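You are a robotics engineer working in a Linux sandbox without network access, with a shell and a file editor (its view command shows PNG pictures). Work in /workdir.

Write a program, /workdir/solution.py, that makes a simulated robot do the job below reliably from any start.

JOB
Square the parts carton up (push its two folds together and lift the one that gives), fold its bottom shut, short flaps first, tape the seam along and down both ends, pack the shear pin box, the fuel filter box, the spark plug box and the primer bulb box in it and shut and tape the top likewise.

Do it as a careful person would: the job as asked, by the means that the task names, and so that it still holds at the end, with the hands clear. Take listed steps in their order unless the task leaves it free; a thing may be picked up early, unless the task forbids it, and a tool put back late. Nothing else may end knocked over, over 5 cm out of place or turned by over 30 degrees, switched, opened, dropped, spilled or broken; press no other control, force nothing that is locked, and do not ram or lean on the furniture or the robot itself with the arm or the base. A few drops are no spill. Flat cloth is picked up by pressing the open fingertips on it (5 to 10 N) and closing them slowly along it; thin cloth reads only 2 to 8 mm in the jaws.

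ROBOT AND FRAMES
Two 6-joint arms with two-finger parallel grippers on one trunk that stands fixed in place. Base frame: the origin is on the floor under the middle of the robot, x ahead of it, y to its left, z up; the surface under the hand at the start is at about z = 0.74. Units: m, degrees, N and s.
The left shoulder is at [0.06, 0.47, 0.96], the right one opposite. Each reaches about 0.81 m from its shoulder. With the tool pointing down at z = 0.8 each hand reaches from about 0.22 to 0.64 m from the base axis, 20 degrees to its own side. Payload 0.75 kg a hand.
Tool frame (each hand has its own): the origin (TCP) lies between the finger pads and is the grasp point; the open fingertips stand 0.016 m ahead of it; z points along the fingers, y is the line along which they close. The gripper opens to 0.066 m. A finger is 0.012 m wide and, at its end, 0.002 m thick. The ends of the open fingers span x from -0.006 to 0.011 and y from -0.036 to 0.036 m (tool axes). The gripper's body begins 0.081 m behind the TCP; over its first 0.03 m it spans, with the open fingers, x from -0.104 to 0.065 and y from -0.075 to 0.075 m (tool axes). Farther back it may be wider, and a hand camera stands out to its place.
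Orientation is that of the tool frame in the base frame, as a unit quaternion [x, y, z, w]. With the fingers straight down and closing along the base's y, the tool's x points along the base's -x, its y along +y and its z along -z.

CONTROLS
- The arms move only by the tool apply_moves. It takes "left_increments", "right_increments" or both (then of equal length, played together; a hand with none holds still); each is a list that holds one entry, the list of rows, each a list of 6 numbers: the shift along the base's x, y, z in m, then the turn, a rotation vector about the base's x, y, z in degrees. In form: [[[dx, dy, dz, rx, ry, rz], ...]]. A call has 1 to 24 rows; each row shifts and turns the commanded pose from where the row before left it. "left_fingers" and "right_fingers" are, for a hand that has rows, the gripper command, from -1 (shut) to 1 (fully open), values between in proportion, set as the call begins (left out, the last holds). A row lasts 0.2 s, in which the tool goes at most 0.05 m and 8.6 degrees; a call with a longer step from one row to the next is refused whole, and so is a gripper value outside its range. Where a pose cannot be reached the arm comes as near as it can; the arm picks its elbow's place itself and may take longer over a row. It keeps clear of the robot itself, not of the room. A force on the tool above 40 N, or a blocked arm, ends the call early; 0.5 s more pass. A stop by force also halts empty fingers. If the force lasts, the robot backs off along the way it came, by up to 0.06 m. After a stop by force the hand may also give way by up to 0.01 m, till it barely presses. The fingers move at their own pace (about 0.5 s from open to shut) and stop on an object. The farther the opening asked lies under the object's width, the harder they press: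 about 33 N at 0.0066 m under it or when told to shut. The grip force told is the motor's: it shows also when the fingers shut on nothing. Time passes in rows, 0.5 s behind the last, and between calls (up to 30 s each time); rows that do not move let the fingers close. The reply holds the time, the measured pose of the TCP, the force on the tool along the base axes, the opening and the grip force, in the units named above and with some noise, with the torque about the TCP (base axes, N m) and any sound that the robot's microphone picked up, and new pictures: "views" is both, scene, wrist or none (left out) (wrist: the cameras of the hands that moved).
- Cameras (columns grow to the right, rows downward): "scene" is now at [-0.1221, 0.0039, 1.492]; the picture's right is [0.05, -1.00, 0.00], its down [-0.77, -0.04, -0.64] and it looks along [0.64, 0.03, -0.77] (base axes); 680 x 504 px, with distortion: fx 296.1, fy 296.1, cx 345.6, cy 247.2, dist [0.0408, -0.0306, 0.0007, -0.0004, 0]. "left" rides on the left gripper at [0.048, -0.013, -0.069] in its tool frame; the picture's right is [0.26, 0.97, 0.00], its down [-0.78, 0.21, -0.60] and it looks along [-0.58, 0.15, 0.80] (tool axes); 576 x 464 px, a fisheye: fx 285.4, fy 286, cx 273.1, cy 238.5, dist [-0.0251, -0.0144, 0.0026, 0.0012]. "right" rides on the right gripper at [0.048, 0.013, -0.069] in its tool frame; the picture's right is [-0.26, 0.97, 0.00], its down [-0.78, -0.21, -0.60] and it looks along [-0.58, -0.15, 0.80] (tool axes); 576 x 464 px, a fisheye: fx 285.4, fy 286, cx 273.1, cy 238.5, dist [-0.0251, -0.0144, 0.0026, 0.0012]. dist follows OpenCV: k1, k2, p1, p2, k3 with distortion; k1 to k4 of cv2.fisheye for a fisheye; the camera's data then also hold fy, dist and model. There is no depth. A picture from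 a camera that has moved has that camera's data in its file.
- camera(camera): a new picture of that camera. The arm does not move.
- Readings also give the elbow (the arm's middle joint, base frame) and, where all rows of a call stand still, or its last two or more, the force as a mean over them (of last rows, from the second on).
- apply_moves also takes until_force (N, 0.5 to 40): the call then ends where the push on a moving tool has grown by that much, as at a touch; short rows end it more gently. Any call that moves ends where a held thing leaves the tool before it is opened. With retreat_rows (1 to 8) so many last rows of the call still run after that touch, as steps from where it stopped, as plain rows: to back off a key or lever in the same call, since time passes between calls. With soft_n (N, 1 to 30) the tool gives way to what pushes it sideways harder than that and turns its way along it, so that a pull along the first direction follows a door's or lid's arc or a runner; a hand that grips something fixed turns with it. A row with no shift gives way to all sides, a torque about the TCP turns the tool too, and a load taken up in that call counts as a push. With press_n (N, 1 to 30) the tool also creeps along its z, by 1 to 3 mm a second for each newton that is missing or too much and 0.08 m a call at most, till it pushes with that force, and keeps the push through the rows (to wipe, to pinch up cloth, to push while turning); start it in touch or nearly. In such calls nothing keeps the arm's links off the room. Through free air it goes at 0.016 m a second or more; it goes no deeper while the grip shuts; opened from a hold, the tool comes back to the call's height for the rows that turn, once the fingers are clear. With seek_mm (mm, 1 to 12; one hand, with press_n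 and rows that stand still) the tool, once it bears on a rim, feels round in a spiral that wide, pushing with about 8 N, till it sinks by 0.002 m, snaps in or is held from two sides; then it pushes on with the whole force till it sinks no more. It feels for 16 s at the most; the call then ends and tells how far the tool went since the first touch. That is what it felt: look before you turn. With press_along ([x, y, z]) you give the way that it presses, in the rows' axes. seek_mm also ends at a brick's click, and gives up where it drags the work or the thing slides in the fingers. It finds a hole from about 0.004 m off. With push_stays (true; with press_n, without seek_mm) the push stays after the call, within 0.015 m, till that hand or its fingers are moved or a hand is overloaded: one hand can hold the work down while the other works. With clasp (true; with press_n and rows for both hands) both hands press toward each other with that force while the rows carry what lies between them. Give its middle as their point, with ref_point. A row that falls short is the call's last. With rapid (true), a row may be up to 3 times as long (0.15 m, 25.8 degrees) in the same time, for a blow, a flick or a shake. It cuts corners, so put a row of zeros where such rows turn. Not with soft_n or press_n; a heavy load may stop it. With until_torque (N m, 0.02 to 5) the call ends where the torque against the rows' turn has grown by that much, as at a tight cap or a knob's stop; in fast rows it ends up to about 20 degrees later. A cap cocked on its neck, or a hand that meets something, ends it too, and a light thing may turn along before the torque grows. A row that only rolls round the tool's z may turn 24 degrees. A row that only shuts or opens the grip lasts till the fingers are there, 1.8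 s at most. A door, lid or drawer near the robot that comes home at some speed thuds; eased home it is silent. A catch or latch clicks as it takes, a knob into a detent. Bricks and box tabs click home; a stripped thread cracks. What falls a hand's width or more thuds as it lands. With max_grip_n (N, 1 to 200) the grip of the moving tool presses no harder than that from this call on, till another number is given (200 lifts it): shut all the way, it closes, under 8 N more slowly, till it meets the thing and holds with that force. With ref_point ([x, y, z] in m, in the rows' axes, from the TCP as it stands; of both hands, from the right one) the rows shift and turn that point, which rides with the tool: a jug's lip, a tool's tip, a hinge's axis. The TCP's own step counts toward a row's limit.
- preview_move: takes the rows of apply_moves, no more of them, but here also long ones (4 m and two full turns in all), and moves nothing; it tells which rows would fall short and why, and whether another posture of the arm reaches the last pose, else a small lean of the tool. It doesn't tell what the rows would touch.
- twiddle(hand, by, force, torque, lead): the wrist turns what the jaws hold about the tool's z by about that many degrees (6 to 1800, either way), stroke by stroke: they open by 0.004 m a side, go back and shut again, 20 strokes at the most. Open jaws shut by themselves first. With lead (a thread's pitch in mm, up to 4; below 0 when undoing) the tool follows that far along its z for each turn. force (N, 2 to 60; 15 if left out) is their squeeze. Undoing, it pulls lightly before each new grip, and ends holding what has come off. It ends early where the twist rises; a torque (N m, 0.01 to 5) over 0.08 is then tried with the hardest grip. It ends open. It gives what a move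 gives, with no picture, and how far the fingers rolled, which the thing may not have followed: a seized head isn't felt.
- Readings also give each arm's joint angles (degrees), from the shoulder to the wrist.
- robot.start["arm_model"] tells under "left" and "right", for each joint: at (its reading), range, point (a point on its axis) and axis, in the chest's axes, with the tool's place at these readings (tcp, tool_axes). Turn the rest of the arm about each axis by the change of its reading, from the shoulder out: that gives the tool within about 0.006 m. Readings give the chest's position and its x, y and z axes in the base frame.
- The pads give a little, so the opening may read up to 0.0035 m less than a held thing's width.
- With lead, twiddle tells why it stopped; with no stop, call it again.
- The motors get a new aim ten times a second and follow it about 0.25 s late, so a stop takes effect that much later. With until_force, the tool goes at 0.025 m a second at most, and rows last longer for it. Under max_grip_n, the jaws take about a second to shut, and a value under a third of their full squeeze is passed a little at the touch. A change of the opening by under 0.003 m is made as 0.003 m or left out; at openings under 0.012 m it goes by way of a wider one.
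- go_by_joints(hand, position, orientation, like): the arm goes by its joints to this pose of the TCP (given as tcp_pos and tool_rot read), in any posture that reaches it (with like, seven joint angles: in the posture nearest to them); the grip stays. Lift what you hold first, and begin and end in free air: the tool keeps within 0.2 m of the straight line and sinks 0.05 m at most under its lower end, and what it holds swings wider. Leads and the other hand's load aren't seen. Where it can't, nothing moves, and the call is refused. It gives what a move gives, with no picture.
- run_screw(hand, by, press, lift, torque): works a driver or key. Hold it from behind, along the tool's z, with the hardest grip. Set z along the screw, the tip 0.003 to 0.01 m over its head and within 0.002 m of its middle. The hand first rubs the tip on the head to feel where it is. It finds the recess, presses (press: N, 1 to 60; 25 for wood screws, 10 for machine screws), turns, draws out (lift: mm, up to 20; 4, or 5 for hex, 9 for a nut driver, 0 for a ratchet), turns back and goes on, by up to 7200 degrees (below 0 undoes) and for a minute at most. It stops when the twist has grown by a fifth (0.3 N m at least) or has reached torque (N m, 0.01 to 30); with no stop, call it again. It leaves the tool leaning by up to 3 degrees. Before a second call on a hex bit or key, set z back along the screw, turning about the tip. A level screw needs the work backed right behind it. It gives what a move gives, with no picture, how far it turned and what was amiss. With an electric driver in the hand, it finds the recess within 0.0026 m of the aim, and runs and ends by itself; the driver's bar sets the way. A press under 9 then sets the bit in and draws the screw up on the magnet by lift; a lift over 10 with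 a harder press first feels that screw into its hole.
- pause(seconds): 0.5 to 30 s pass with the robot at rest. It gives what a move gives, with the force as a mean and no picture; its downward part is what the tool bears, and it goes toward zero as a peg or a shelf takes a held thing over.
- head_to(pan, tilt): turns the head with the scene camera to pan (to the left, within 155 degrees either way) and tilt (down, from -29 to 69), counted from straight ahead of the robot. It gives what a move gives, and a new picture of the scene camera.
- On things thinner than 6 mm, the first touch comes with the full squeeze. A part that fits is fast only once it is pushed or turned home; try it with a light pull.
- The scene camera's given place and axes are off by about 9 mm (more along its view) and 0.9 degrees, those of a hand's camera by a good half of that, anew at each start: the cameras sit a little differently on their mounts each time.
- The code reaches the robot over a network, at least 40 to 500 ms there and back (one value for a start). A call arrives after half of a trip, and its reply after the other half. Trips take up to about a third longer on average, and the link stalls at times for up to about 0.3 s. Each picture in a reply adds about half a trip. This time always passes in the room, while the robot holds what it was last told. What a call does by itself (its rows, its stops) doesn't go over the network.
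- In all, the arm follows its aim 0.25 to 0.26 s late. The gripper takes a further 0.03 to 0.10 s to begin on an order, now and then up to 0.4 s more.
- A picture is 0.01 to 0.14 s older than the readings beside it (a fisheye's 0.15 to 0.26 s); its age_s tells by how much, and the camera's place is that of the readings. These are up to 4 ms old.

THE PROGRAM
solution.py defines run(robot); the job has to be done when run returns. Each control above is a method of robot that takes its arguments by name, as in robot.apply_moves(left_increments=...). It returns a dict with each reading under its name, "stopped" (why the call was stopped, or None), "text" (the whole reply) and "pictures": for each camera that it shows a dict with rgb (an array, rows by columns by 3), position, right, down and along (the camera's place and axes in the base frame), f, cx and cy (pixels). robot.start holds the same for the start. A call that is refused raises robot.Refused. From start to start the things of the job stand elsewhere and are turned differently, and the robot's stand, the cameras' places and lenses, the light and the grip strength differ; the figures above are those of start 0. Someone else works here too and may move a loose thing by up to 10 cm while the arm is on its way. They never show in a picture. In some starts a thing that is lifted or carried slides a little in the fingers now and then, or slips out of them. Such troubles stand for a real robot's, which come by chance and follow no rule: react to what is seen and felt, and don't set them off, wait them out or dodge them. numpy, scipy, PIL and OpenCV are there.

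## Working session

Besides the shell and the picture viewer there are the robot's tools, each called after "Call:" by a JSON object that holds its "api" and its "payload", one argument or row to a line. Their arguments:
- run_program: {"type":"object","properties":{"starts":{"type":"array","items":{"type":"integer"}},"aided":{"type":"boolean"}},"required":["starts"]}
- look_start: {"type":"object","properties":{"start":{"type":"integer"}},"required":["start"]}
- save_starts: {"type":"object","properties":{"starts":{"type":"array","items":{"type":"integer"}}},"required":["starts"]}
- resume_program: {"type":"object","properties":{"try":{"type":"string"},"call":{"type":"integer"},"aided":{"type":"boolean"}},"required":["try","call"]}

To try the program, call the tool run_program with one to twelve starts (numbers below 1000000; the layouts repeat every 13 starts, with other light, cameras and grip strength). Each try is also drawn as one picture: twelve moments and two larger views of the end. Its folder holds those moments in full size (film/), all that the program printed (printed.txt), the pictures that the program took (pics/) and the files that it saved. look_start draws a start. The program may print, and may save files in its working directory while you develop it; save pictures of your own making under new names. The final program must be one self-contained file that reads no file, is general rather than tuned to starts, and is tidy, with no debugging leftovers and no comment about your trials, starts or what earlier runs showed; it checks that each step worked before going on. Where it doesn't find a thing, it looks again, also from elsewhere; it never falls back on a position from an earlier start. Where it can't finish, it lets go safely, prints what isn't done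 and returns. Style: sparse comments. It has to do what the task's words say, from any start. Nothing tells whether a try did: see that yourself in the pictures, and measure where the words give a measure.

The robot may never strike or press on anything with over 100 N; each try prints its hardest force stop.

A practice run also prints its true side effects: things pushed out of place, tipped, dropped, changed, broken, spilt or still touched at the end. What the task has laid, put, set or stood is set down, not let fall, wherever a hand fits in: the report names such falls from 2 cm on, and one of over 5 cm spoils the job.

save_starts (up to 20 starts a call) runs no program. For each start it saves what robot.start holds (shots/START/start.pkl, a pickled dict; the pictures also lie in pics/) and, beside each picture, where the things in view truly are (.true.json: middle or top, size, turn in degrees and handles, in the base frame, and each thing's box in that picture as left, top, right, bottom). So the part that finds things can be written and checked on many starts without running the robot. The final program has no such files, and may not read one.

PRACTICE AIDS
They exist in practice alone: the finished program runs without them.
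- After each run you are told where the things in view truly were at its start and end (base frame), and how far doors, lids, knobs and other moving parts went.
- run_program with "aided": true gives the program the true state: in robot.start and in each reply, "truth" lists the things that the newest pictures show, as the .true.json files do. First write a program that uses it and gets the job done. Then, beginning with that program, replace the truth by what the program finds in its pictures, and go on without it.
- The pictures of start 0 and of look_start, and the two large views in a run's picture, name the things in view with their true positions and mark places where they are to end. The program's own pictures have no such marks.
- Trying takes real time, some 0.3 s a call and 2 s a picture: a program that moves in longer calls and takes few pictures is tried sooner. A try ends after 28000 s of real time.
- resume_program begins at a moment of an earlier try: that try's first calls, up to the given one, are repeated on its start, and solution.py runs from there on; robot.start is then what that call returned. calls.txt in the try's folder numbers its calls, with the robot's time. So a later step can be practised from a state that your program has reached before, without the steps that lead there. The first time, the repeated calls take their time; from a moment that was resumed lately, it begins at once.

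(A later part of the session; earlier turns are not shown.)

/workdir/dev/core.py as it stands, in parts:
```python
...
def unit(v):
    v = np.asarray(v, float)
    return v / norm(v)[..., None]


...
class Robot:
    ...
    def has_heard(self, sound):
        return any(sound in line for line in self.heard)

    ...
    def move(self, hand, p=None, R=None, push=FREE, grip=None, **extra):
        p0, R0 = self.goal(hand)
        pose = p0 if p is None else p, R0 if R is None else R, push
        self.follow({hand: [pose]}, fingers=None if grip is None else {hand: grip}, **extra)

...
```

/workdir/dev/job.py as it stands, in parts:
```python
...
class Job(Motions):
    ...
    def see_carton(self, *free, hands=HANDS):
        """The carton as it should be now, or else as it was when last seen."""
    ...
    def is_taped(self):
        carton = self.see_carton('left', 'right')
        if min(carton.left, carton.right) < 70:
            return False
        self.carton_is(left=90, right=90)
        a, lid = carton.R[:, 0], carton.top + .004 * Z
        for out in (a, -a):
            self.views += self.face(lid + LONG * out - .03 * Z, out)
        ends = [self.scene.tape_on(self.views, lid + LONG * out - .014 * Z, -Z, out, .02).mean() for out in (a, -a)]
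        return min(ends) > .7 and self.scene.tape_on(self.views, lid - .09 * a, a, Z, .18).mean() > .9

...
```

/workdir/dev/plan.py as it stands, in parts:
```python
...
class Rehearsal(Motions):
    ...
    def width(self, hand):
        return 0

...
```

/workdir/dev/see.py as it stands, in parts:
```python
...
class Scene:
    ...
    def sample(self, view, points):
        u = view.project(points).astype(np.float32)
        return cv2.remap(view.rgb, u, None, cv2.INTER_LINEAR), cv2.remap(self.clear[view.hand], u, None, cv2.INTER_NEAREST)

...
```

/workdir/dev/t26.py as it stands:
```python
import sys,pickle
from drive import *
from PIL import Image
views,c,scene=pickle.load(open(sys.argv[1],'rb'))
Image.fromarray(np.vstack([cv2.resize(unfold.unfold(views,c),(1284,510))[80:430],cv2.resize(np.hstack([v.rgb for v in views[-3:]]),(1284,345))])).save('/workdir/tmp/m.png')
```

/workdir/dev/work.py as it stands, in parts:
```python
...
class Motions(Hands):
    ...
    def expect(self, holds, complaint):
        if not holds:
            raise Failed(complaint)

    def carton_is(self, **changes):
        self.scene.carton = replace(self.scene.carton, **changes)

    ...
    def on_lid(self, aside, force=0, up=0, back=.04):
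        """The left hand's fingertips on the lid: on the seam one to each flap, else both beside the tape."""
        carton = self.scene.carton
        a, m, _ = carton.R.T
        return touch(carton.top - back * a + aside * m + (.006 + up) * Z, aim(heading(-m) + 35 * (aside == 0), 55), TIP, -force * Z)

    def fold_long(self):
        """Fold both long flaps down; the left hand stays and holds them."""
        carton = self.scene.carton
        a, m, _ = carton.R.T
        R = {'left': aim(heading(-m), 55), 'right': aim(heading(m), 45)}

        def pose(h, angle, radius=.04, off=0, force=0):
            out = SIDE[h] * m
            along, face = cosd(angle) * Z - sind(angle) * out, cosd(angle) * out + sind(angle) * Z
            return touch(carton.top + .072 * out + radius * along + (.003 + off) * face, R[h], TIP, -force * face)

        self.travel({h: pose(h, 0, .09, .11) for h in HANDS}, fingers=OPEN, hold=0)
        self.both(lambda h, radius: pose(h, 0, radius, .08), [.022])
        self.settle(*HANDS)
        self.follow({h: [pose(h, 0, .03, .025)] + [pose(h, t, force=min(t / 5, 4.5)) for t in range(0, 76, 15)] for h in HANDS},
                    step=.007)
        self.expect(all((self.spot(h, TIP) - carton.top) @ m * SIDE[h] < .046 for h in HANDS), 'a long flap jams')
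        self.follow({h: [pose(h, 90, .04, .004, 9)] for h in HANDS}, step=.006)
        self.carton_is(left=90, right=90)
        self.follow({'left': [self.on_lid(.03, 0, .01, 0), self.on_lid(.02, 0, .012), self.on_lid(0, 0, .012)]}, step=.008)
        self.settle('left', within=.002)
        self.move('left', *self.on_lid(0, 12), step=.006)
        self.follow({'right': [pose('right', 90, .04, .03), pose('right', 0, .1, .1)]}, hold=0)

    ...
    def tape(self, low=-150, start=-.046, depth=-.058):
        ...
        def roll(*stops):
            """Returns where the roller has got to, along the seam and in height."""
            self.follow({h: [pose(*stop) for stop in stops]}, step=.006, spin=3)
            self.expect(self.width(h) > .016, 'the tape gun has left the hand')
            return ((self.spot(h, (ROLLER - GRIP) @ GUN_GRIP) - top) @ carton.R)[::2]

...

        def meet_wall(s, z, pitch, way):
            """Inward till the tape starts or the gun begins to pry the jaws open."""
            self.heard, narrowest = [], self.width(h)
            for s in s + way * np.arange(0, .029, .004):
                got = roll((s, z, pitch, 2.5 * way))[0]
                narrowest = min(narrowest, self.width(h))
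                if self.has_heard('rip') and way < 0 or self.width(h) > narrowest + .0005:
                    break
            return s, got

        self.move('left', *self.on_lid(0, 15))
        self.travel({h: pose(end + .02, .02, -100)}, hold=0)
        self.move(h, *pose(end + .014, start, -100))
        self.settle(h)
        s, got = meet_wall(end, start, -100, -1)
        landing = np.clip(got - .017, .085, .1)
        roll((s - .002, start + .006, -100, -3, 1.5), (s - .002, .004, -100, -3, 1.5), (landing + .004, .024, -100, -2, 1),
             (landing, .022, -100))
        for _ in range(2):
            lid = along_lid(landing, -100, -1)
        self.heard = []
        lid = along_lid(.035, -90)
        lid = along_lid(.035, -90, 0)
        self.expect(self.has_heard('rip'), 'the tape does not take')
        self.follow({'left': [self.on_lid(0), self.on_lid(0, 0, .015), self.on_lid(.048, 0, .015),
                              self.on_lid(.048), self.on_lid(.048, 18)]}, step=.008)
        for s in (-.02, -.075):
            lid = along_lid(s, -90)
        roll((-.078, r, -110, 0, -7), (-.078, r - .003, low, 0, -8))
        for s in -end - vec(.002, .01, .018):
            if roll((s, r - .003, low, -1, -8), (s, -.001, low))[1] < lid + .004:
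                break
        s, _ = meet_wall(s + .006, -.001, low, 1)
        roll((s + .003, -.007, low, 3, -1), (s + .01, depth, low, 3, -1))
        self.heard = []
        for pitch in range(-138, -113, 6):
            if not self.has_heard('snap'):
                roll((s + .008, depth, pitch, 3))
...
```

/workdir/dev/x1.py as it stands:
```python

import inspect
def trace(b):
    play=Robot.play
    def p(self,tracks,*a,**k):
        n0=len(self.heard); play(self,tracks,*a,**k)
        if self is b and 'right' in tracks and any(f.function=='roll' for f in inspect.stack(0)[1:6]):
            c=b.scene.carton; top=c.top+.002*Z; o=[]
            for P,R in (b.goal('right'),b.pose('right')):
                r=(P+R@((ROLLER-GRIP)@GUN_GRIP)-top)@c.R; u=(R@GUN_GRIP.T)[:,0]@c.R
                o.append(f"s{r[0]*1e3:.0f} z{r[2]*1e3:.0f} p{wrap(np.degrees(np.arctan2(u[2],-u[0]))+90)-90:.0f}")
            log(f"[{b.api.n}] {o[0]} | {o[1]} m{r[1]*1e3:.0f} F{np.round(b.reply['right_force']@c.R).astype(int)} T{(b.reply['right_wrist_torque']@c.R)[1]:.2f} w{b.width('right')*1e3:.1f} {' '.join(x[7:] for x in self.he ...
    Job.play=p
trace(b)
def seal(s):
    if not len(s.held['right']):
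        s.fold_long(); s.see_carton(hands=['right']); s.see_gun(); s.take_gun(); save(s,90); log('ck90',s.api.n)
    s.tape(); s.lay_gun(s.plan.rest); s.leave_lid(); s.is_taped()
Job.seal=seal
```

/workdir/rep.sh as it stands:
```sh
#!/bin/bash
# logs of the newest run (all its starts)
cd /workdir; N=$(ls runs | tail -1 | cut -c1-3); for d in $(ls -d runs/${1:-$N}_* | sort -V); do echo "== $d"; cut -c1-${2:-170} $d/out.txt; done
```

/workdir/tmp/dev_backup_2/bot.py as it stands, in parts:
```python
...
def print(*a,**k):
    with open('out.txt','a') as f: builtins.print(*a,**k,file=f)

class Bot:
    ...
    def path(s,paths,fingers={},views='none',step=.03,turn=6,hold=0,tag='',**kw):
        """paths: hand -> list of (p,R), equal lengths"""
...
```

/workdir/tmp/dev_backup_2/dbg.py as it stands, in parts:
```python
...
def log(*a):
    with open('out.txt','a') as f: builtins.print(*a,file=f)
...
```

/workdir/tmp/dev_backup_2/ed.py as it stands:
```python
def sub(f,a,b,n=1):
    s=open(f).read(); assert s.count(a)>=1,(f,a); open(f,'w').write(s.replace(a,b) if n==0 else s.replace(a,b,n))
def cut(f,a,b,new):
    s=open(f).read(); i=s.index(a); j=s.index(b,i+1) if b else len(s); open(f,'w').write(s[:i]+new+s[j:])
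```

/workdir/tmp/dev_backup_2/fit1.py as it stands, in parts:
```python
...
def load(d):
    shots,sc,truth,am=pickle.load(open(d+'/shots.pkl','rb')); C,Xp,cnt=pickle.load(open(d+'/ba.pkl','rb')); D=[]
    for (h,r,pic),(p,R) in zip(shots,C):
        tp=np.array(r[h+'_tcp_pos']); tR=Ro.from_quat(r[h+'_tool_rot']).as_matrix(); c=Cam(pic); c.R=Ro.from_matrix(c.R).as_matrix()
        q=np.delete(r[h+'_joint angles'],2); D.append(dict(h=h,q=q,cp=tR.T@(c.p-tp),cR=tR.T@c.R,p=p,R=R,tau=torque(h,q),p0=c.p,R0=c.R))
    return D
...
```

Call:
{"api": "resume_program", "payload": {
  "try": "071_start1",
  "call": 282,
  "aided": true
}}

```text
start 1: the program ran to its end; ended at 716 s after 83 calls; force stops 0; side effects: none; picture: runs/081_start1/film.png
truly, at the start (base frame, m): shear pin box middle [0.346, -0.28, 0.752], turned 173.0 degrees; parts carton inside top [0.376, 0.022, 0.813], turned -88.0 degrees; fuel filter box middle [0.414, 0.189, 0.758], turned -82.0 degrees; spark plug box middle [0.344, 0.232, 0.753], turned -99.0 degrees; primer bulb box middle [0.454, -0.253, 0.756], turned -66.0 degrees; parts carton back bottom flap middle [0.339, -0.119, 0.751], turned to 0.0 degrees (shut 90.0, open 0.0); parts carton back wall middle [0.423, -0.116, 0.751], turned to 178.0 degrees (shut 90.0, open 0.0); parts carton left bottom flap middle [0.337, 0.051, 0.748], turned to 0.0 degrees (shut 90.0, open 0.0); parts carton front bottom flap middle [0.335, 0.021, 0.742], turned to 0.0 degrees (shut 90.0, open 0.0); parts carton back top flap middle [0.507, -0.113, 0.751], turned to 0.0 degrees (shut 90.0, open 0.0); parts carton left wall middle [0.417, 0.054, 0.748], turned to 2.0 degrees (shut 90.0, open 0.0); parts carton left top flap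 middle [0.497, 0.057, 0.748], turned to 0.0 degrees (shut 90.0, open 0.0); parts carton front top flap middle [0.502, 0.027, 0.742], turned to 0.0 degrees (shut 90.0, open 0.0)
truly, at the end (base frame, m): parts carton middle [0.463, -0.027, 0.859], turned 171.0 degrees; shear pin box middle [0.365, -0.635, 0.752], turned 152.0 degrees; parts carton inside top [0.451, -0.098, 0.901], turned 171.0 degrees; fuel filter box middle [0.533, 0.308, 0.758], turned -19.0 degrees; spark plug box middle [0.356, 0.325, 0.753], turned 154.0 degrees; primer bulb box middle [0.562, -0.285, 0.756], turned -161.0 degrees; parts carton right bottom flap middle [0.389, -0.086, 0.901], turned to 93.3 degrees (shut 90.0, open 0.0); parts carton front bottom flap middle [0.457, -0.062, 0.907], turned to 90.5 degrees (shut 90.0, open 0.0); parts carton back bottom flap middle [0.45, -0.134, 0.907], turned to 90.4 degrees (shut 90.0, open 0.0); parts carton right wall middle [0.353, -0.082, 0.859], turned to 92.1 degrees (shut 90.0, open 0.0); parts carton back wall middle [0.445, -0.17, 0.859], turned to 87.9 degrees (shut 90.0, open 0.0); parts carton right top flap middle [0.354, -0.082, 0.779], turned to 1.1 degrees (shut 90.0, open 0.0); parts carton front top flap middle [0.463, -0.028, 0.775], turned to 2.0 degrees (shut 90.0, open 0.0); parts carton back top flap middle [0.445, -0.169, 0.775], turned to 1.0 degrees (shut 90.0, open 0.0); red tape gun middle [0.519, -0.456, 0.769], turned -28.0 degrees
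truly, parts that move: parts carton back bottom flap turns from 90 (shut) to 0 (open) degrees: 0 at the start, -4.1 to 90.6 on the way, 90.4 at the end; parts carton back wall turns from 90 (shut) to 0 (open) degrees: 178 at the start, 87.8 to 178 on the way, 87.9 at the end; parts carton left bottom flap turns from 90 (shut) to 0 (open) degrees: 0 at the start, 0 to 96.7 on the way, 96.7 at the end; parts carton front bottom flap turns from 90 (shut) to 0 (open) degrees: 0 at the start, 0 to 90.5 on the way, 90.5 at the end; parts carton back top flap turns from 90 (shut) to 0 (open) degrees: 0 at the start, -0.3 to 1.1 on the way, 1 at the end; parts carton left wall turns from 90 (shut) to 0 (open) degrees: 2 at the start, 2 to 92.2 on the way, 92.1 at the end; parts carton left top flap turns from 90 (shut) to 0 (open) degrees: 0 at the start, 0 to 0 on the way, 0 at the end; parts carton front top flap turns from 90 (shut) to 0 (open) degrees: 0 at the start, 0 to 12 on the way, 2 at the end
```

```bash
cd /workdir; ./rep.sh; cd dev; python3 t26.py ../runs/081_start1/walls*.pkl
```

```text
== runs/081_start1
   [297] fit sta (410,-93,-10.0) a90 s61 l90 r90 d(-4,-0,3.9) q0.95 | a92 s97/93 l90/90
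ck90 314
[320] s116 z-46 p-100 | s117 z-46 p-100 m1 F[ 7  5 -3] T-0.38 w21.7 
[321] s112 z-46 p-100 | s114 z-46 p-100 m0 F[11  6 -2] T-0.38 w21.7 
[322] s108 z-46 p-100 | s112 z-47 p-101 m-2 F[ 9  5 -3] T-0.36 w21.7 
[323] s105 z-46 p-100 | s110 z-47 p-101 m-2 F[12  5 -2] T-0.44 w22.0 rip
[324] s93 z22 p-100 | s94 z24 p-100 m3 F[ 6  5 -1] T0.16 w21.7 rip
[325] s93 z12 p-100 | s86 z8 p-99 m-1 F[4 3 1] T0.08 w21.7 rip
[326] s93 z8 p-100 | s88 z7 p-100 m2 F[0 1 3] T-0.04 w21.7 
[327] s35 z7 p-90 | s30 z7 p-90 m-1 F[-2  0 -1] T-0.02 w21.7 rip
[328] s35 z7 p-90 | s31 z7 p-90 m-1 F[0 0 0] T0.54 w21.7 
[330] s-20 z7 p-90 | s-26 z7 p-89 m-1 F[2 2 3] T-0.02 w21.7 rip, rip
[331] s-75 z7 p-90 | s-81 z8 p-89 m0 F[3 3 4] T0.22 w21.7 rip, rip
[333] s-78 z5 p-150 | s-79 z2 p-149 m-1 F[1 2 2] T-0.31 w22.0 rip rip
[334] s-119 z-6 p-150 | s-119 z-1 p-150 m1 F[-1  3 -3] T0.51 w21.7 rip
[335] s-126 z-6 p-150 | s-127 z-2 p-150 m1 F[ 0  1 -5] T0.42 w21.7 
[336] s-121 z-6 p-150 | s-114 z-0 p-151 m-1 F[-1  3 -5] T0.50 w21.7 
[337] s-116 z-6 p-150 | s-112 z2 p-151 m1 F[-4  6 -2] T0.45 w21.7 
[338] s-112 z-6 p-150 | s-109 z4 p-151 m2 F[-5  5 -2] T0.06 w21.7 
[339] s-108 z-6 p-150 | s-107 z5 p-151 m4 F[-8  3  0] T0.25 w21.7 
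[340] s-104 z-6 p-150 | s-106 z6 p-151 m6 F[-9  3  0] T0.36 w21.7 
[341] s-100 z-6 p-150 | s-105 z7 p-151 m8 F[-10   3   1] T0.58 w21.7 
[342] s-97 z-6 p-150 | s-103 z9 p-151 m10 F[-11   0   0] T0.38 w21.7 
[343] s-92 z-6 p-150 | s-101 z10 p-151 m11 F[-13   2   2] T0.39 w22.0 
[344] s-83 z-63 p-150 | s-82 z-22 p-155 m20 F[-13   3  11] T-0.97 w23.8 
[345] s-85 z-63 p-138 | s-81 z-19 p-143 m21 F[-11  -2  11] T-0.57 w23.8 
[346] s-84 z-63 p-132 | s-83 z-17 p-137 m23 F[-15   0  15] T-0.54 w23.8 
[347] s-84 z-63 p-126 | s-83 z-14 p-131 m25 F[-15   2  18] T-0.46 w23.4 
[348] s-84 z-63 p-120 | s-75 z-45 p-122 m7 F[ 0  0 -2] T0.22 w22.0 
  !! call 349 heard: snap
[349] s-85 z-63 p-114 | s-76 z-56 p-115 m3 F[-2 -3 -7] T0.09 w22.0 snap
[351] s-127 z35 p-115 | s-126 z37 p-115 m3 F[ 0  0 -7] T0.24 w22.0 
   [364] fit sta (459,-97,-7.0) a90 s61 l86 r57 d(49,-4,3.1) q0.95 | a92 s97/93 l90/90
   [364] taped False .................. ########.......... 1.00 s
ck13 365
```

View /workdir/tmp/m.png

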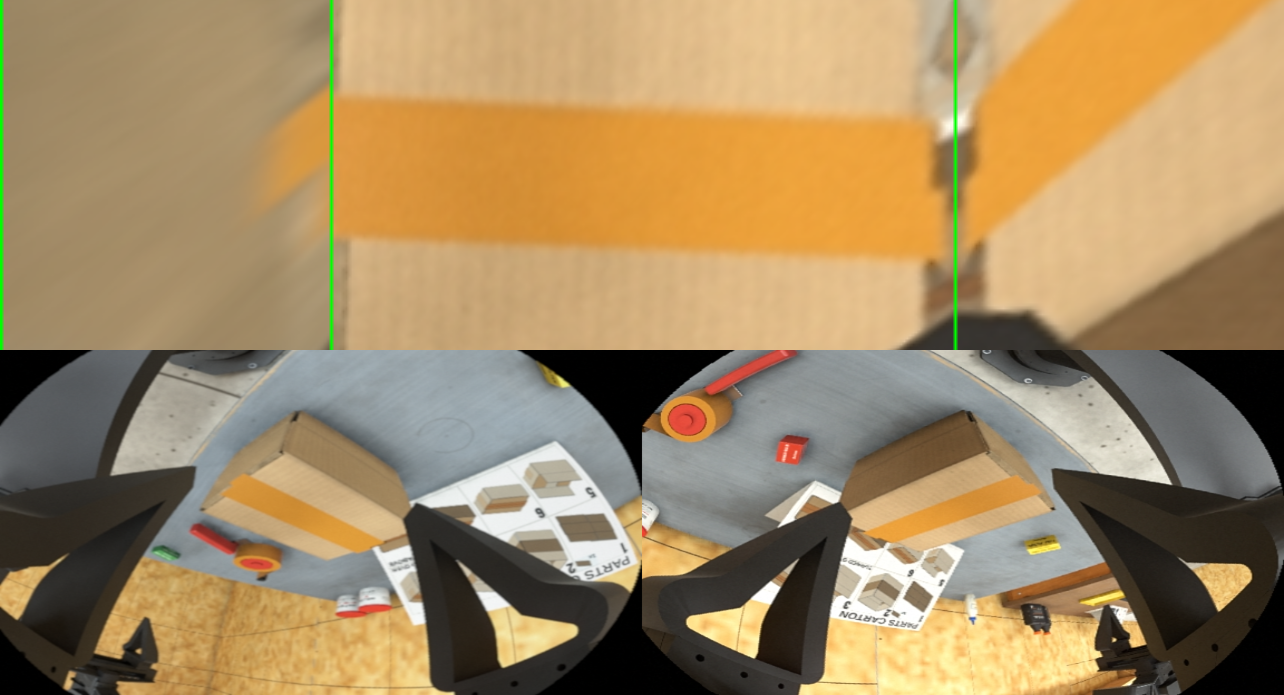

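```bash
cd /workdir; python3 - <<'E'
import sys; sys.path.insert(0,'dev')
from ed import *
cut('dev/work.py','        def meet_wall','        self.move(\'left\', *self.on_lid(0, 15))','''        def meet_wall(s, z, pitch, way):
            """Inward till the tape starts, the gun begins to pry the jaws open, or the roller to climb the edge."""
            self.heard, least = [], np.inf
            for s in s + way * np.arange(0, .029, .004):
                got, height = roll((s, z, pitch, 2.5 * way))
                signs = vec(self.width(h) / .0005, height / .0045)
                least = np.minimum(least, signs)
                if self.has_heard('rip') and way < 0 or (signs - least).max() > 1 or (s - got) * way > .011:
                    break
            return s, got

''')
cut('dev/work.py','        for s in -end - vec(.002','        self.heard = []\n        for pitch','''        for s in -end - vec(.005, .013, .021):
            if roll((s, r - .003, low, -1, -8), (s, -.01, low))[1] < lid:
                break
        s, _ = meet_wall(s + .006, -.01, low, 1)
        self.expect(roll((s + .002, -.02, low, 3, -1), (s + .005, -.032, low, 3, -1))[1] < lid - .018, 'the roller is caught')
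        roll((s + .01, depth, low, 3, -1))
''')
sub('dev/job.py','''        carton = self.see_carton('left', 'right')
        if min(carton.left, carton.right) < 70:
            return False
        self.carton_is(left=90, right=90)
''','''        self.carton_is(left=90, right=90)
        carton = self.see_carton()
''')
E
echo '{"snap":0,"run":"081","ck":90,"step":12,"stop":13,"pre":"exec(open(\"/workdir/dev/x1.py\").read())"}' > dev/cfg.json
```

```text
(no output)
```

Call:
{"api": "resume_program", "payload": {
  "try": "081_start1",
  "call": 314,
  "aided": true
}}

```text
start 1: the program ran to its end; ended at 727 s after 55 calls; force stops 0; side effects: none; picture: runs/082_start1/film.png
truly, at the start (base frame, m): shear pin box middle [0.346, -0.28, 0.752], turned 173.0 degrees; parts carton inside top [0.376, 0.022, 0.813], turned -88.0 degrees; fuel filter box middle [0.414, 0.189, 0.758], turned -82.0 degrees; spark plug box middle [0.344, 0.232, 0.753], turned -99.0 degrees; primer bulb box middle [0.454, -0.253, 0.756], turned -66.0 degrees; parts carton back bottom flap middle [0.339, -0.119, 0.751], turned to 0.0 degrees (shut 90.0, open 0.0); parts carton back wall middle [0.423, -0.116, 0.751], turned to 178.0 degrees (shut 90.0, open 0.0); parts carton left bottom flap middle [0.337, 0.051, 0.748], turned to 0.0 degrees (shut 90.0, open 0.0); parts carton front bottom flap middle [0.335, 0.021, 0.742], turned to 0.0 degrees (shut 90.0, open 0.0); parts carton back top flap middle [0.507, -0.113, 0.751], turned to 0.0 degrees (shut 90.0, open 0.0); parts carton left wall middle [0.417, 0.054, 0.748], turned to 2.0 degrees (shut 90.0, open 0.0); parts carton left top flap middle [0.497, 0.057, 0.748], turned to 0.0 degrees (shut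 90.0, open 0.0); parts carton front top flap middle [0.502, 0.027, 0.742], turned to 0.0 degrees (shut 90.0, open 0.0)
truly, at the end (base frame, m): parts carton middle [0.424, -0.023, 0.859], turned 166.0 degrees; shear pin box middle [0.365, -0.635, 0.752], turned 152.0 degrees; parts carton inside top [0.406, -0.092, 0.901], turned 166.0 degrees; fuel filter box middle [0.533, 0.308, 0.758], turned -19.0 degrees; spark plug box middle [0.356, 0.325, 0.753], turned 154.0 degrees; primer bulb box middle [0.562, -0.285, 0.756], turned -161.0 degrees; parts carton right bottom flap middle [0.345, -0.075, 0.901], turned to 93.4 degrees (shut 90.0, open 0.0); parts carton right wall middle [0.31, -0.068, 0.859], turned to 92.1 degrees (shut 90.0, open 0.0); parts carton front bottom flap middle [0.415, -0.057, 0.907], turned to 90.5 degrees (shut 90.0, open 0.0); parts carton back bottom flap middle [0.402, -0.129, 0.907], turned to 90.4 degrees (shut 90.0, open 0.0); parts carton right top flap middle [0.311, -0.068, 0.779], turned to 1.1 degrees (shut 90.0, open 0.0); parts carton back wall middle [0.393, -0.163, 0.859], turned to 87.9 degrees (shut 90.0, open 0.0); parts carton front top flap middle [0.424, -0.023, 0.775], turned to 0.9 degrees (shut 90.0, open 0.0); parts carton back top flap middle [0.393, -0.163, 0.775], turned to 0.3 degrees (shut 90.0, open 0.0)
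truly, parts that move: parts carton back bottom flap turns from 90 (shut) to 0 (open) degrees: 0 at the start, -4.1 to 90.6 on the way, 90.4 at the end; parts carton back wall turns from 90 (shut) to 0 (open) degrees: 178 at the start, 87.8 to 178 on the way, 87.9 at the end; parts carton left bottom flap turns from 90 (shut) to 0 (open) degrees: 0 at the start, 0 to 96.7 on the way, 96.7 at the end; parts carton front bottom flap turns from 90 (shut) to 0 (open) degrees: 0 at the start, 0 to 90.5 on the way, 90.5 at the end; parts carton back top flap turns from 90 (shut) to 0 (open) degrees: 0 at the start, -0.3 to 1.1 on the way, 0.3 at the end; parts carton left wall turns from 90 (shut) to 0 (open) degrees: 2 at the start, 2 to 92.2 on the way, 92.1 at the end; parts carton left top flap turns from 90 (shut) to 0 (open) degrees: 0 at the start, -1.3 to 0 on the way, -1.3 at the end; parts carton front top flap turns from 90 (shut) to 0 (open) degrees: 0 at the start, 0 to 1.9 on the way, 0.9 at the end
```

```bash
cd /workdir; ./rep.sh; cd dev; python3 t26.py ../runs/082_start1/walls*.pkl
```

```text
== runs/082_start1
[321] s116 z-46 p-100 | s116 z-44 p-100 m-1 F[ 9  6 -4] T-0.37 w21.7 
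[322] s112 z-46 p-100 | s114 z-45 p-100 m-1 F[11  5 -2] T-0.39 w21.7 
[323] s108 z-46 p-100 | s111 z-46 p-101 m-3 F[10  3 -4] T-0.34 w21.7 
[324] s105 z-46 p-100 | s110 z-46 p-101 m-3 F[10  5 -3] T-0.67 w22.0 rip
[325] s93 z22 p-100 | s93 z25 p-100 m1 F[-3 -2 -8] T0.08 w21.7 rip
[326] s93 z12 p-100 | s87 z8 p-99 m-3 F[6 5 4] T0.26 w21.7 rip
[327] s93 z8 p-100 | s88 z8 p-100 m-1 F[10  7 10] T0.26 w21.7 
[328] s35 z8 p-90 | s28 z8 p-89 m-2 F[ 0  0 -1] T-0.02 w21.7 rip
[329] s35 z8 p-90 | s29 z8 p-90 m-2 F[-1  2  2] T0.43 w21.7 
[331] s-20 z8 p-90 | s-27 z8 p-89 m-2 F[5 4 5] T0.27 w21.7 rip, rip
[332] s-75 z8 p-90 | s-82 z8 p-89 m-3 F[5 4 6] T0.45 w21.7 rip, rip
[334] s-78 z5 p-150 | s-80 z3 p-149 m-1 F[0 2 2] T-0.28 w22.0 rip rip, rip
[335] s-121 z-15 p-150 | s-122 z-7 p-150 m2 F[-2  0 -3] T0.41 w21.7 
[336] s-116 z-15 p-150 | s-113 z-8 p-150 m0 F[-1  1 -5] T0.71 w21.7 
[337] s-111 z-15 p-150 | s-111 z-9 p-150 m0 F[-7  7 -4] T0.54 w22.0 
[338] s-107 z-15 p-150 | s-109 z-11 p-150 m1 F[-5  4 -5] T0.87 w22.0 
[339] s-103 z-15 p-150 | s-105 z-10 p-150 m1 F[-4  2 -6] T0.60 w22.4 rip
[340] s-98 z-37 p-150 | s-99 z-32 p-149 m2 F[-4  1 -3] T0.91 w23.1 rip
[341] s-93 z-63 p-150 | s-99 z-60 p-149 m4 F[-8  4 -3] T0.97 w23.4 
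[342] s-95 z-63 p-138 | s-96 z-55 p-139 m4 F[-6 -1 -4] T0.62 w23.4 
[343] s-95 z-63 p-132 | s-100 z-54 p-132 m5 F[-9  1 -4] T0.71 w23.4 
[344] s-95 z-63 p-126 | s-104 z-52 p-126 m8 F[-9  0  0] T0.89 w23.4 
[345] s-95 z-63 p-120 | s-106 z-49 p-120 m11 F[-8 -2 -1] T0.93 w23.4 
[346] s-95 z-63 p-114 | s-106 z-45 p-114 m14 F[-9  0  1] T0.84 w23.8 
  !! call 348 heard: snap
[348] s-139 z35 p-115 | s-138 z36 p-115 m-1 F[  0  -1 -10] T0.09 w23.8 snap
   [368] taped False ######............ ################## 1.00 s
ck13 369
```

View /workdir/tmp/m.png

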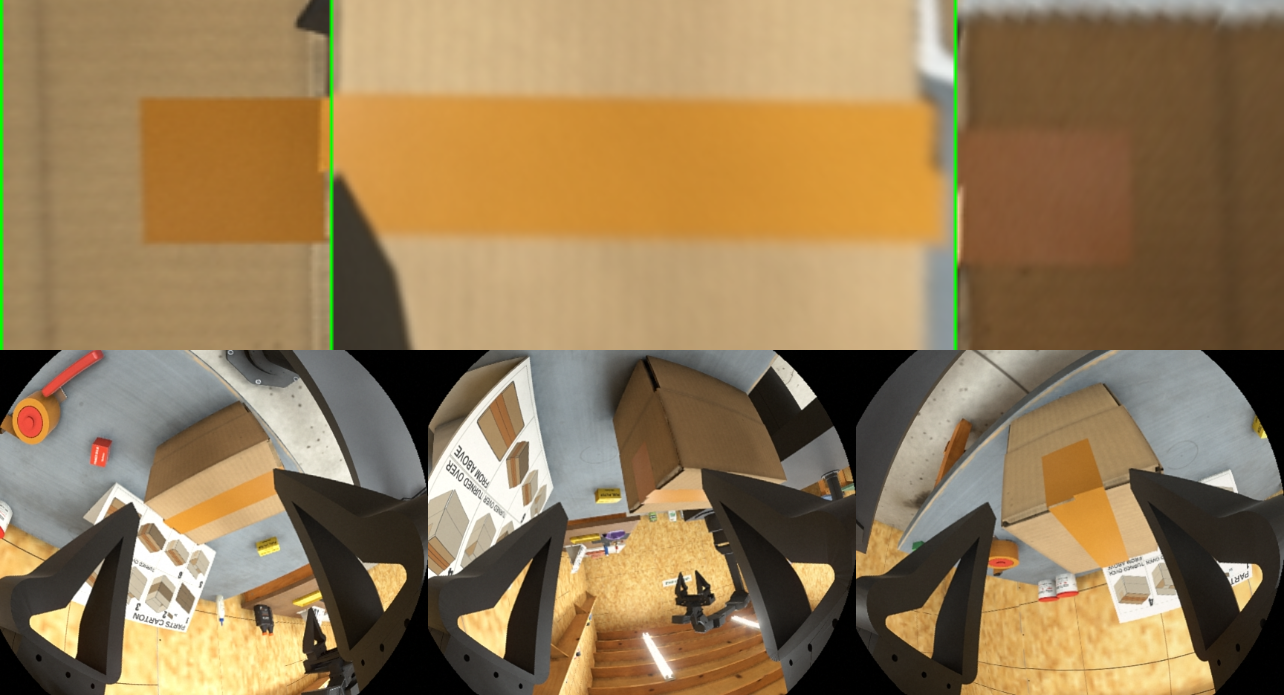

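```bash
cd /workdir
cat > dev/t27.py <<'E'
import sys,pickle,glob
from drive import *
def prof(scene,views,start,along,normal,length):
    across = np.array([-.047, 0, .047])[:, None] + np.r_[-.008:.009:.002]
    points = start + np.arange(0, length, .002)[:, None, None] * along + across.reshape(-1, 1) * np.cross(along, normal)
    out=[]
    for v in views:
        f=unit(v.p - points.mean((0,1))) @ normal
        rgb, clear = scene.sample(v, points)
        L=np.log(cv2.blur(rgb,(1,3))+8.)
        red=np.where(clear,L@(1,-1,0),np.nan); l,m,r=red.reshape(-1,*across.shape).mean(2).T
        out.append((f,m-np.fmax(l,r),m-(l+r)/2))
    return out
for f in sorted(glob.glob('../runs/0[678]*/walls*.pkl')):
    try: views,c,scene=pickle.load(open(f,'rb'))
    except Exception as e: continue
    a=c.R[:,0]; lid=c.top+.004*Z; print(f[8:])
    for nm,args in (('far',(lid+LONG*a,-Z,a,.08)),('near',(lid-LONG*a,-Z,-a,.08)),('lid',(lid-.11*a,a,Z,.22))):
        for fc,d,d2 in prof(scene,views,*args):
            if fc>.3: print('  ',nm,f'{fc:.2f}',' '.join('--' if np.isnan(x) else f'{x*100:.0f}' for x in (d[::3] if nm!='lid' else d[::6])))
E
cd dev; python3 t27.py
```

```text
064_start0/walls384.pkl
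   far 0.38 2 19 8 9 9 10 9 3 -0 -1 -2 -1 -1 -1
   near 0.67 21 18 21 20 20 19 19 19 19 19 19 13 -1 -1
   lid 0.69 -- -- -- 18 19 20 19 20 19 20 20 20 21 21 20 20 20 20 3
   lid 0.71 2 -- -- -- -- 18 17 19 18 18 19 20 19 19 19 18 18 21 1
   lid 0.36 14 21 20 19 19 18 17 18 17 16 14 14 13 12 11 11 7 -20 -26
064_start0/walls464.pkl
   far 0.39 3 19 9 10 9 10 10 4 -1 -2 -0 -1 -2 -0
   near 0.68 20 18 21 21 20 20 20 19 19 19 19 12 -0 -0
   lid 0.69 -- -- -- 20 19 20 19 20 20 20 20 21 20 20 20 19 20 20 2
   lid 0.71 -- -- -- -- 17 18 18 18 18 19 18 19 19 19 19 19 18 21 2
   lid 0.35 13 21 19 19 18 19 18 17 16 16 14 13 12 12 11 10 7 -19 -27
064_start0/walls534.pkl
   far 0.38 3 17 8 9 9 10 9 3 -1 -0 -0 -1 -1 -0
   near 0.68 20 17 21 20 19 20 19 19 19 20 20 12 -1 -1
   lid 0.69 -- -- -- 21 19 19 19 20 20 20 21 21 20 20 20 19 20 21 2
   lid 0.71 -- -- -- -- 17 17 18 18 19 19 19 20 19 19 18 19 19 21 1
   lid 0.37 12 21 20 19 19 18 18 18 16 16 14 14 12 12 12 10 8 -17 -25
065_start1/walls373.pkl
   far 0.31 -0 -4 0 1 2 2 -1 -1 -1 -0 -0 -0 -1 -1
   near 0.70 5 -2 -2 -1 -1 -1 -1 -1 -1 -1 -1 -0 -1 -1
   lid 0.70 -- -- -- 21 21 22 21 22 22 22 22 23 22 22 21 21 19 -0 -4
   lid 0.70 -1 16 -- 18 18 19 20 20 20 21 20 21 21 20 20 20 16 -3 -0
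   lid 0.65 -1 13 7 5 3 2 1 1 2 4 7 10 12 14 17 18 18 3 -1
   lid 0.36 -2 20 20 20 19 19 18 18 18 18 17 16 16 16 15 14 -2 -16 -16
065_start1/walls451.pkl
   near 0.71 9 -2 -1 -1 -1 -1 -1 -1 -1 -1 -1 -0 -1 -1
   lid 0.70 -- 19 21 21 22 22 22 22 22 22 22 22 22 21 21 21 20 -0 -5
   lid 0.68 -2 -- 18 19 20 19 20 20 20 21 21 21 21 20 21 21 15 -4 -7
   lid 0.35 -0 19 19 19 19 19 18 18 17 17 16 16 15 15 15 13 -1 -1 -0
065_start1/walls523.pkl
   near 0.71 9 -2 -1 -1 -0 0 -1 -1 -0 -0 -0 -0 -0 -0
   lid 0.70 -- -- 22 22 22 22 21 22 22 22 23 22 22 21 21 21 19 -0 -4
   lid 0.69 -0 19 18 19 19 19 20 20 21 20 20 21 21 20 20 20 15 -7 -21
   lid 0.49 -- -- -- -- -- -- -- -- -- -- -- -- -- 12 12 9 3 -0 -7
   lid 0.34 0 20 19 19 19 19 18 18 18 17 16 16 15 15 14 12 -1 -1 -0
066_start1/walls385.pkl
   far 0.31 -1 -8 -1 -1 1 -0 -2 -1 -2 -2 -2 -1 -1 -1
   near 0.71 9 -2 -2 -2 -1 -1 -1 -1 -0 -1 -1 -1 -2 -1
   lid 0.69 -- -- 20 20 20 20 21 20 21 20 21 21 21 20 20 20 19 -1 -1
   lid 0.69 -1 -- 17 18 19 19 19 19 20 20 20 20 20 20 20 20 15 -4 -1
   lid 0.65 -0 11 8 6 5 3 2 2 3 4 7 9 12 14 16 17 19 3 --
   lid 0.35 1 19 20 20 19 19 18 17 17 16 16 15 15 14 14 13 -2 -19 -26
068_start0/walls314.pkl
   lid 0.57 -- -- -- -- -- -- -- -0 1 0 0 0 -1 -1 -2 -1 0 -0 -0
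   lid 0.97 7 1 -0 -2 -3 -4 -3 -21 -17 -17 -16 -25 -5 -4 -4 -4 -5 -7 -40
068_start1/walls288.pkl
   lid 0.56 -- -- -- -- -- 0 0 0 -0 -0 -1 -1 -1 -0 0 2 2 -53 -59
   lid 0.86 -3 -10 -11 -11 -10 -10 -10 -11 -11 -8 -1 -4 -7 -7 -7 -7 -7 -10 -23
071_start1/walls300.pkl
   lid 0.66 -- -- -- -3 -1 -1 -1 -2 -2 -1 -2 -2 -1 -0 -0 0 -0 -1 -2
   lid 0.74 -7 -7 -7 -7 -7 -7 -7 -7 -7 -7 -8 -6 -6 -4 -5 -4 -3 -3 12
073_start1/walls355.pkl
   far 0.41 13 16 9 8 8 7 7 7 7 6 3 -0 -0 -2
   near 0.70 15 2 -0 -0 -0 -1 -0 -1 -1 -0 -0 -0 -1 -0
   lid 0.70 -- 19 19 19 19 19 20 20 20 20 21 20 20 19 18 0 -0 15 -22
   lid 0.68 -- -- -- 17 18 19 19 20 20 20 20 20 19 19 19 0 -1 10 -0
   lid 0.36 7 22 20 20 19 19 19 18 17 17 16 16 15 15 8 -0 7 -5 -24
076_start1/walls400.pkl
   far 0.55 -11 14 12 11 10 11 10 9 10 10 7 -0 -1 -0
   near 0.66 -0 1 -1 -0 -0 -0 -0 -1 -1 -0 -0 -1 -0 -1
   lid 0.85 -1 -1 -2 -0 -1 -1 -1 -1 2 4 3 -0 3 3 3 2 2 4 -16
   lid 0.60 -- -- -- -- -- -- -- -7 -11 -15 -12 -13 -10 -13 -14 -8 -8 -8 9
   lid 0.39 1 -3 -2 -4 -4 -3 9 15 7 -2 0 -1 0 -1 1 -0 9 -10 -14
079_start1/walls365.pkl
   far 0.40 4 14 8 8 7 6 7 7 6 6 4 -1 -1 -1
   near 0.69 0 0 -0 -0 -0 -0 -1 -0 -1 -1 -0 -1 -1 -1
   lid 0.70 -- -- 10 17 17 18 19 19 18 18 19 19 18 18 17 16 17 27 -19
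   lid 0.69 -- -- -- 16 16 18 19 19 19 19 19 19 18 18 18 18 18 23 0
   lid 0.36 1 1 17 20 19 19 18 18 17 17 16 15 15 14 13 12 14 6 -21
080_start1/walls368.pkl
   far 0.66 -7 18 12 12 12 11 12 12 11 10 8 -3 -3 -3
   near 0.75 -3 -0 -1 -1 -2 -2 -1 -1 -1 -1 -1 -1 0 -0
   lid 0.87 2 1 -3 -3 -1 -0 -1 -19 -13 -13 -0 1 2 2 2 1 0 4 -23
   lid 0.56 -- -- -- -- -- -- -1 -1 -1 -2 -2 -1 -0 -1 -1 -1 -1 -1 -1
   lid 0.32 -3 -6 -6 -5 -6 13 20 19 2 1 1 1 1 2 1 5 -5 -15 -17
081_start1/walls364.pkl
   lid 0.65 2 20 20 20 21 20 20 20 20 20 19 19 19 19 19 19 20 29 5
   lid 0.66 5 19 19 19 20 20 20 20 20 20 20 19 19 19 19 20 20 26 -6
082_start1/walls368.pkl
   far 0.40 3 14 8 8 7 7 6 7 6 6 3 -1 -1 -1
   near 0.69 15 25 23 22 22 22 21 21 21 21 20 4 -1 -0
   lid 0.69 -- -- 19 19 19 20 20 20 20 21 20 20 20 20 19 19 19 28 -20
   lid 0.69 -- -- -- 17 18 18 19 20 20 19 20 19 19 19 19 19 19 23 0
   lid 0.37 17 22 20 20 20 19 19 18 17 17 16 16 15 15 14 13 15 12 -11
```

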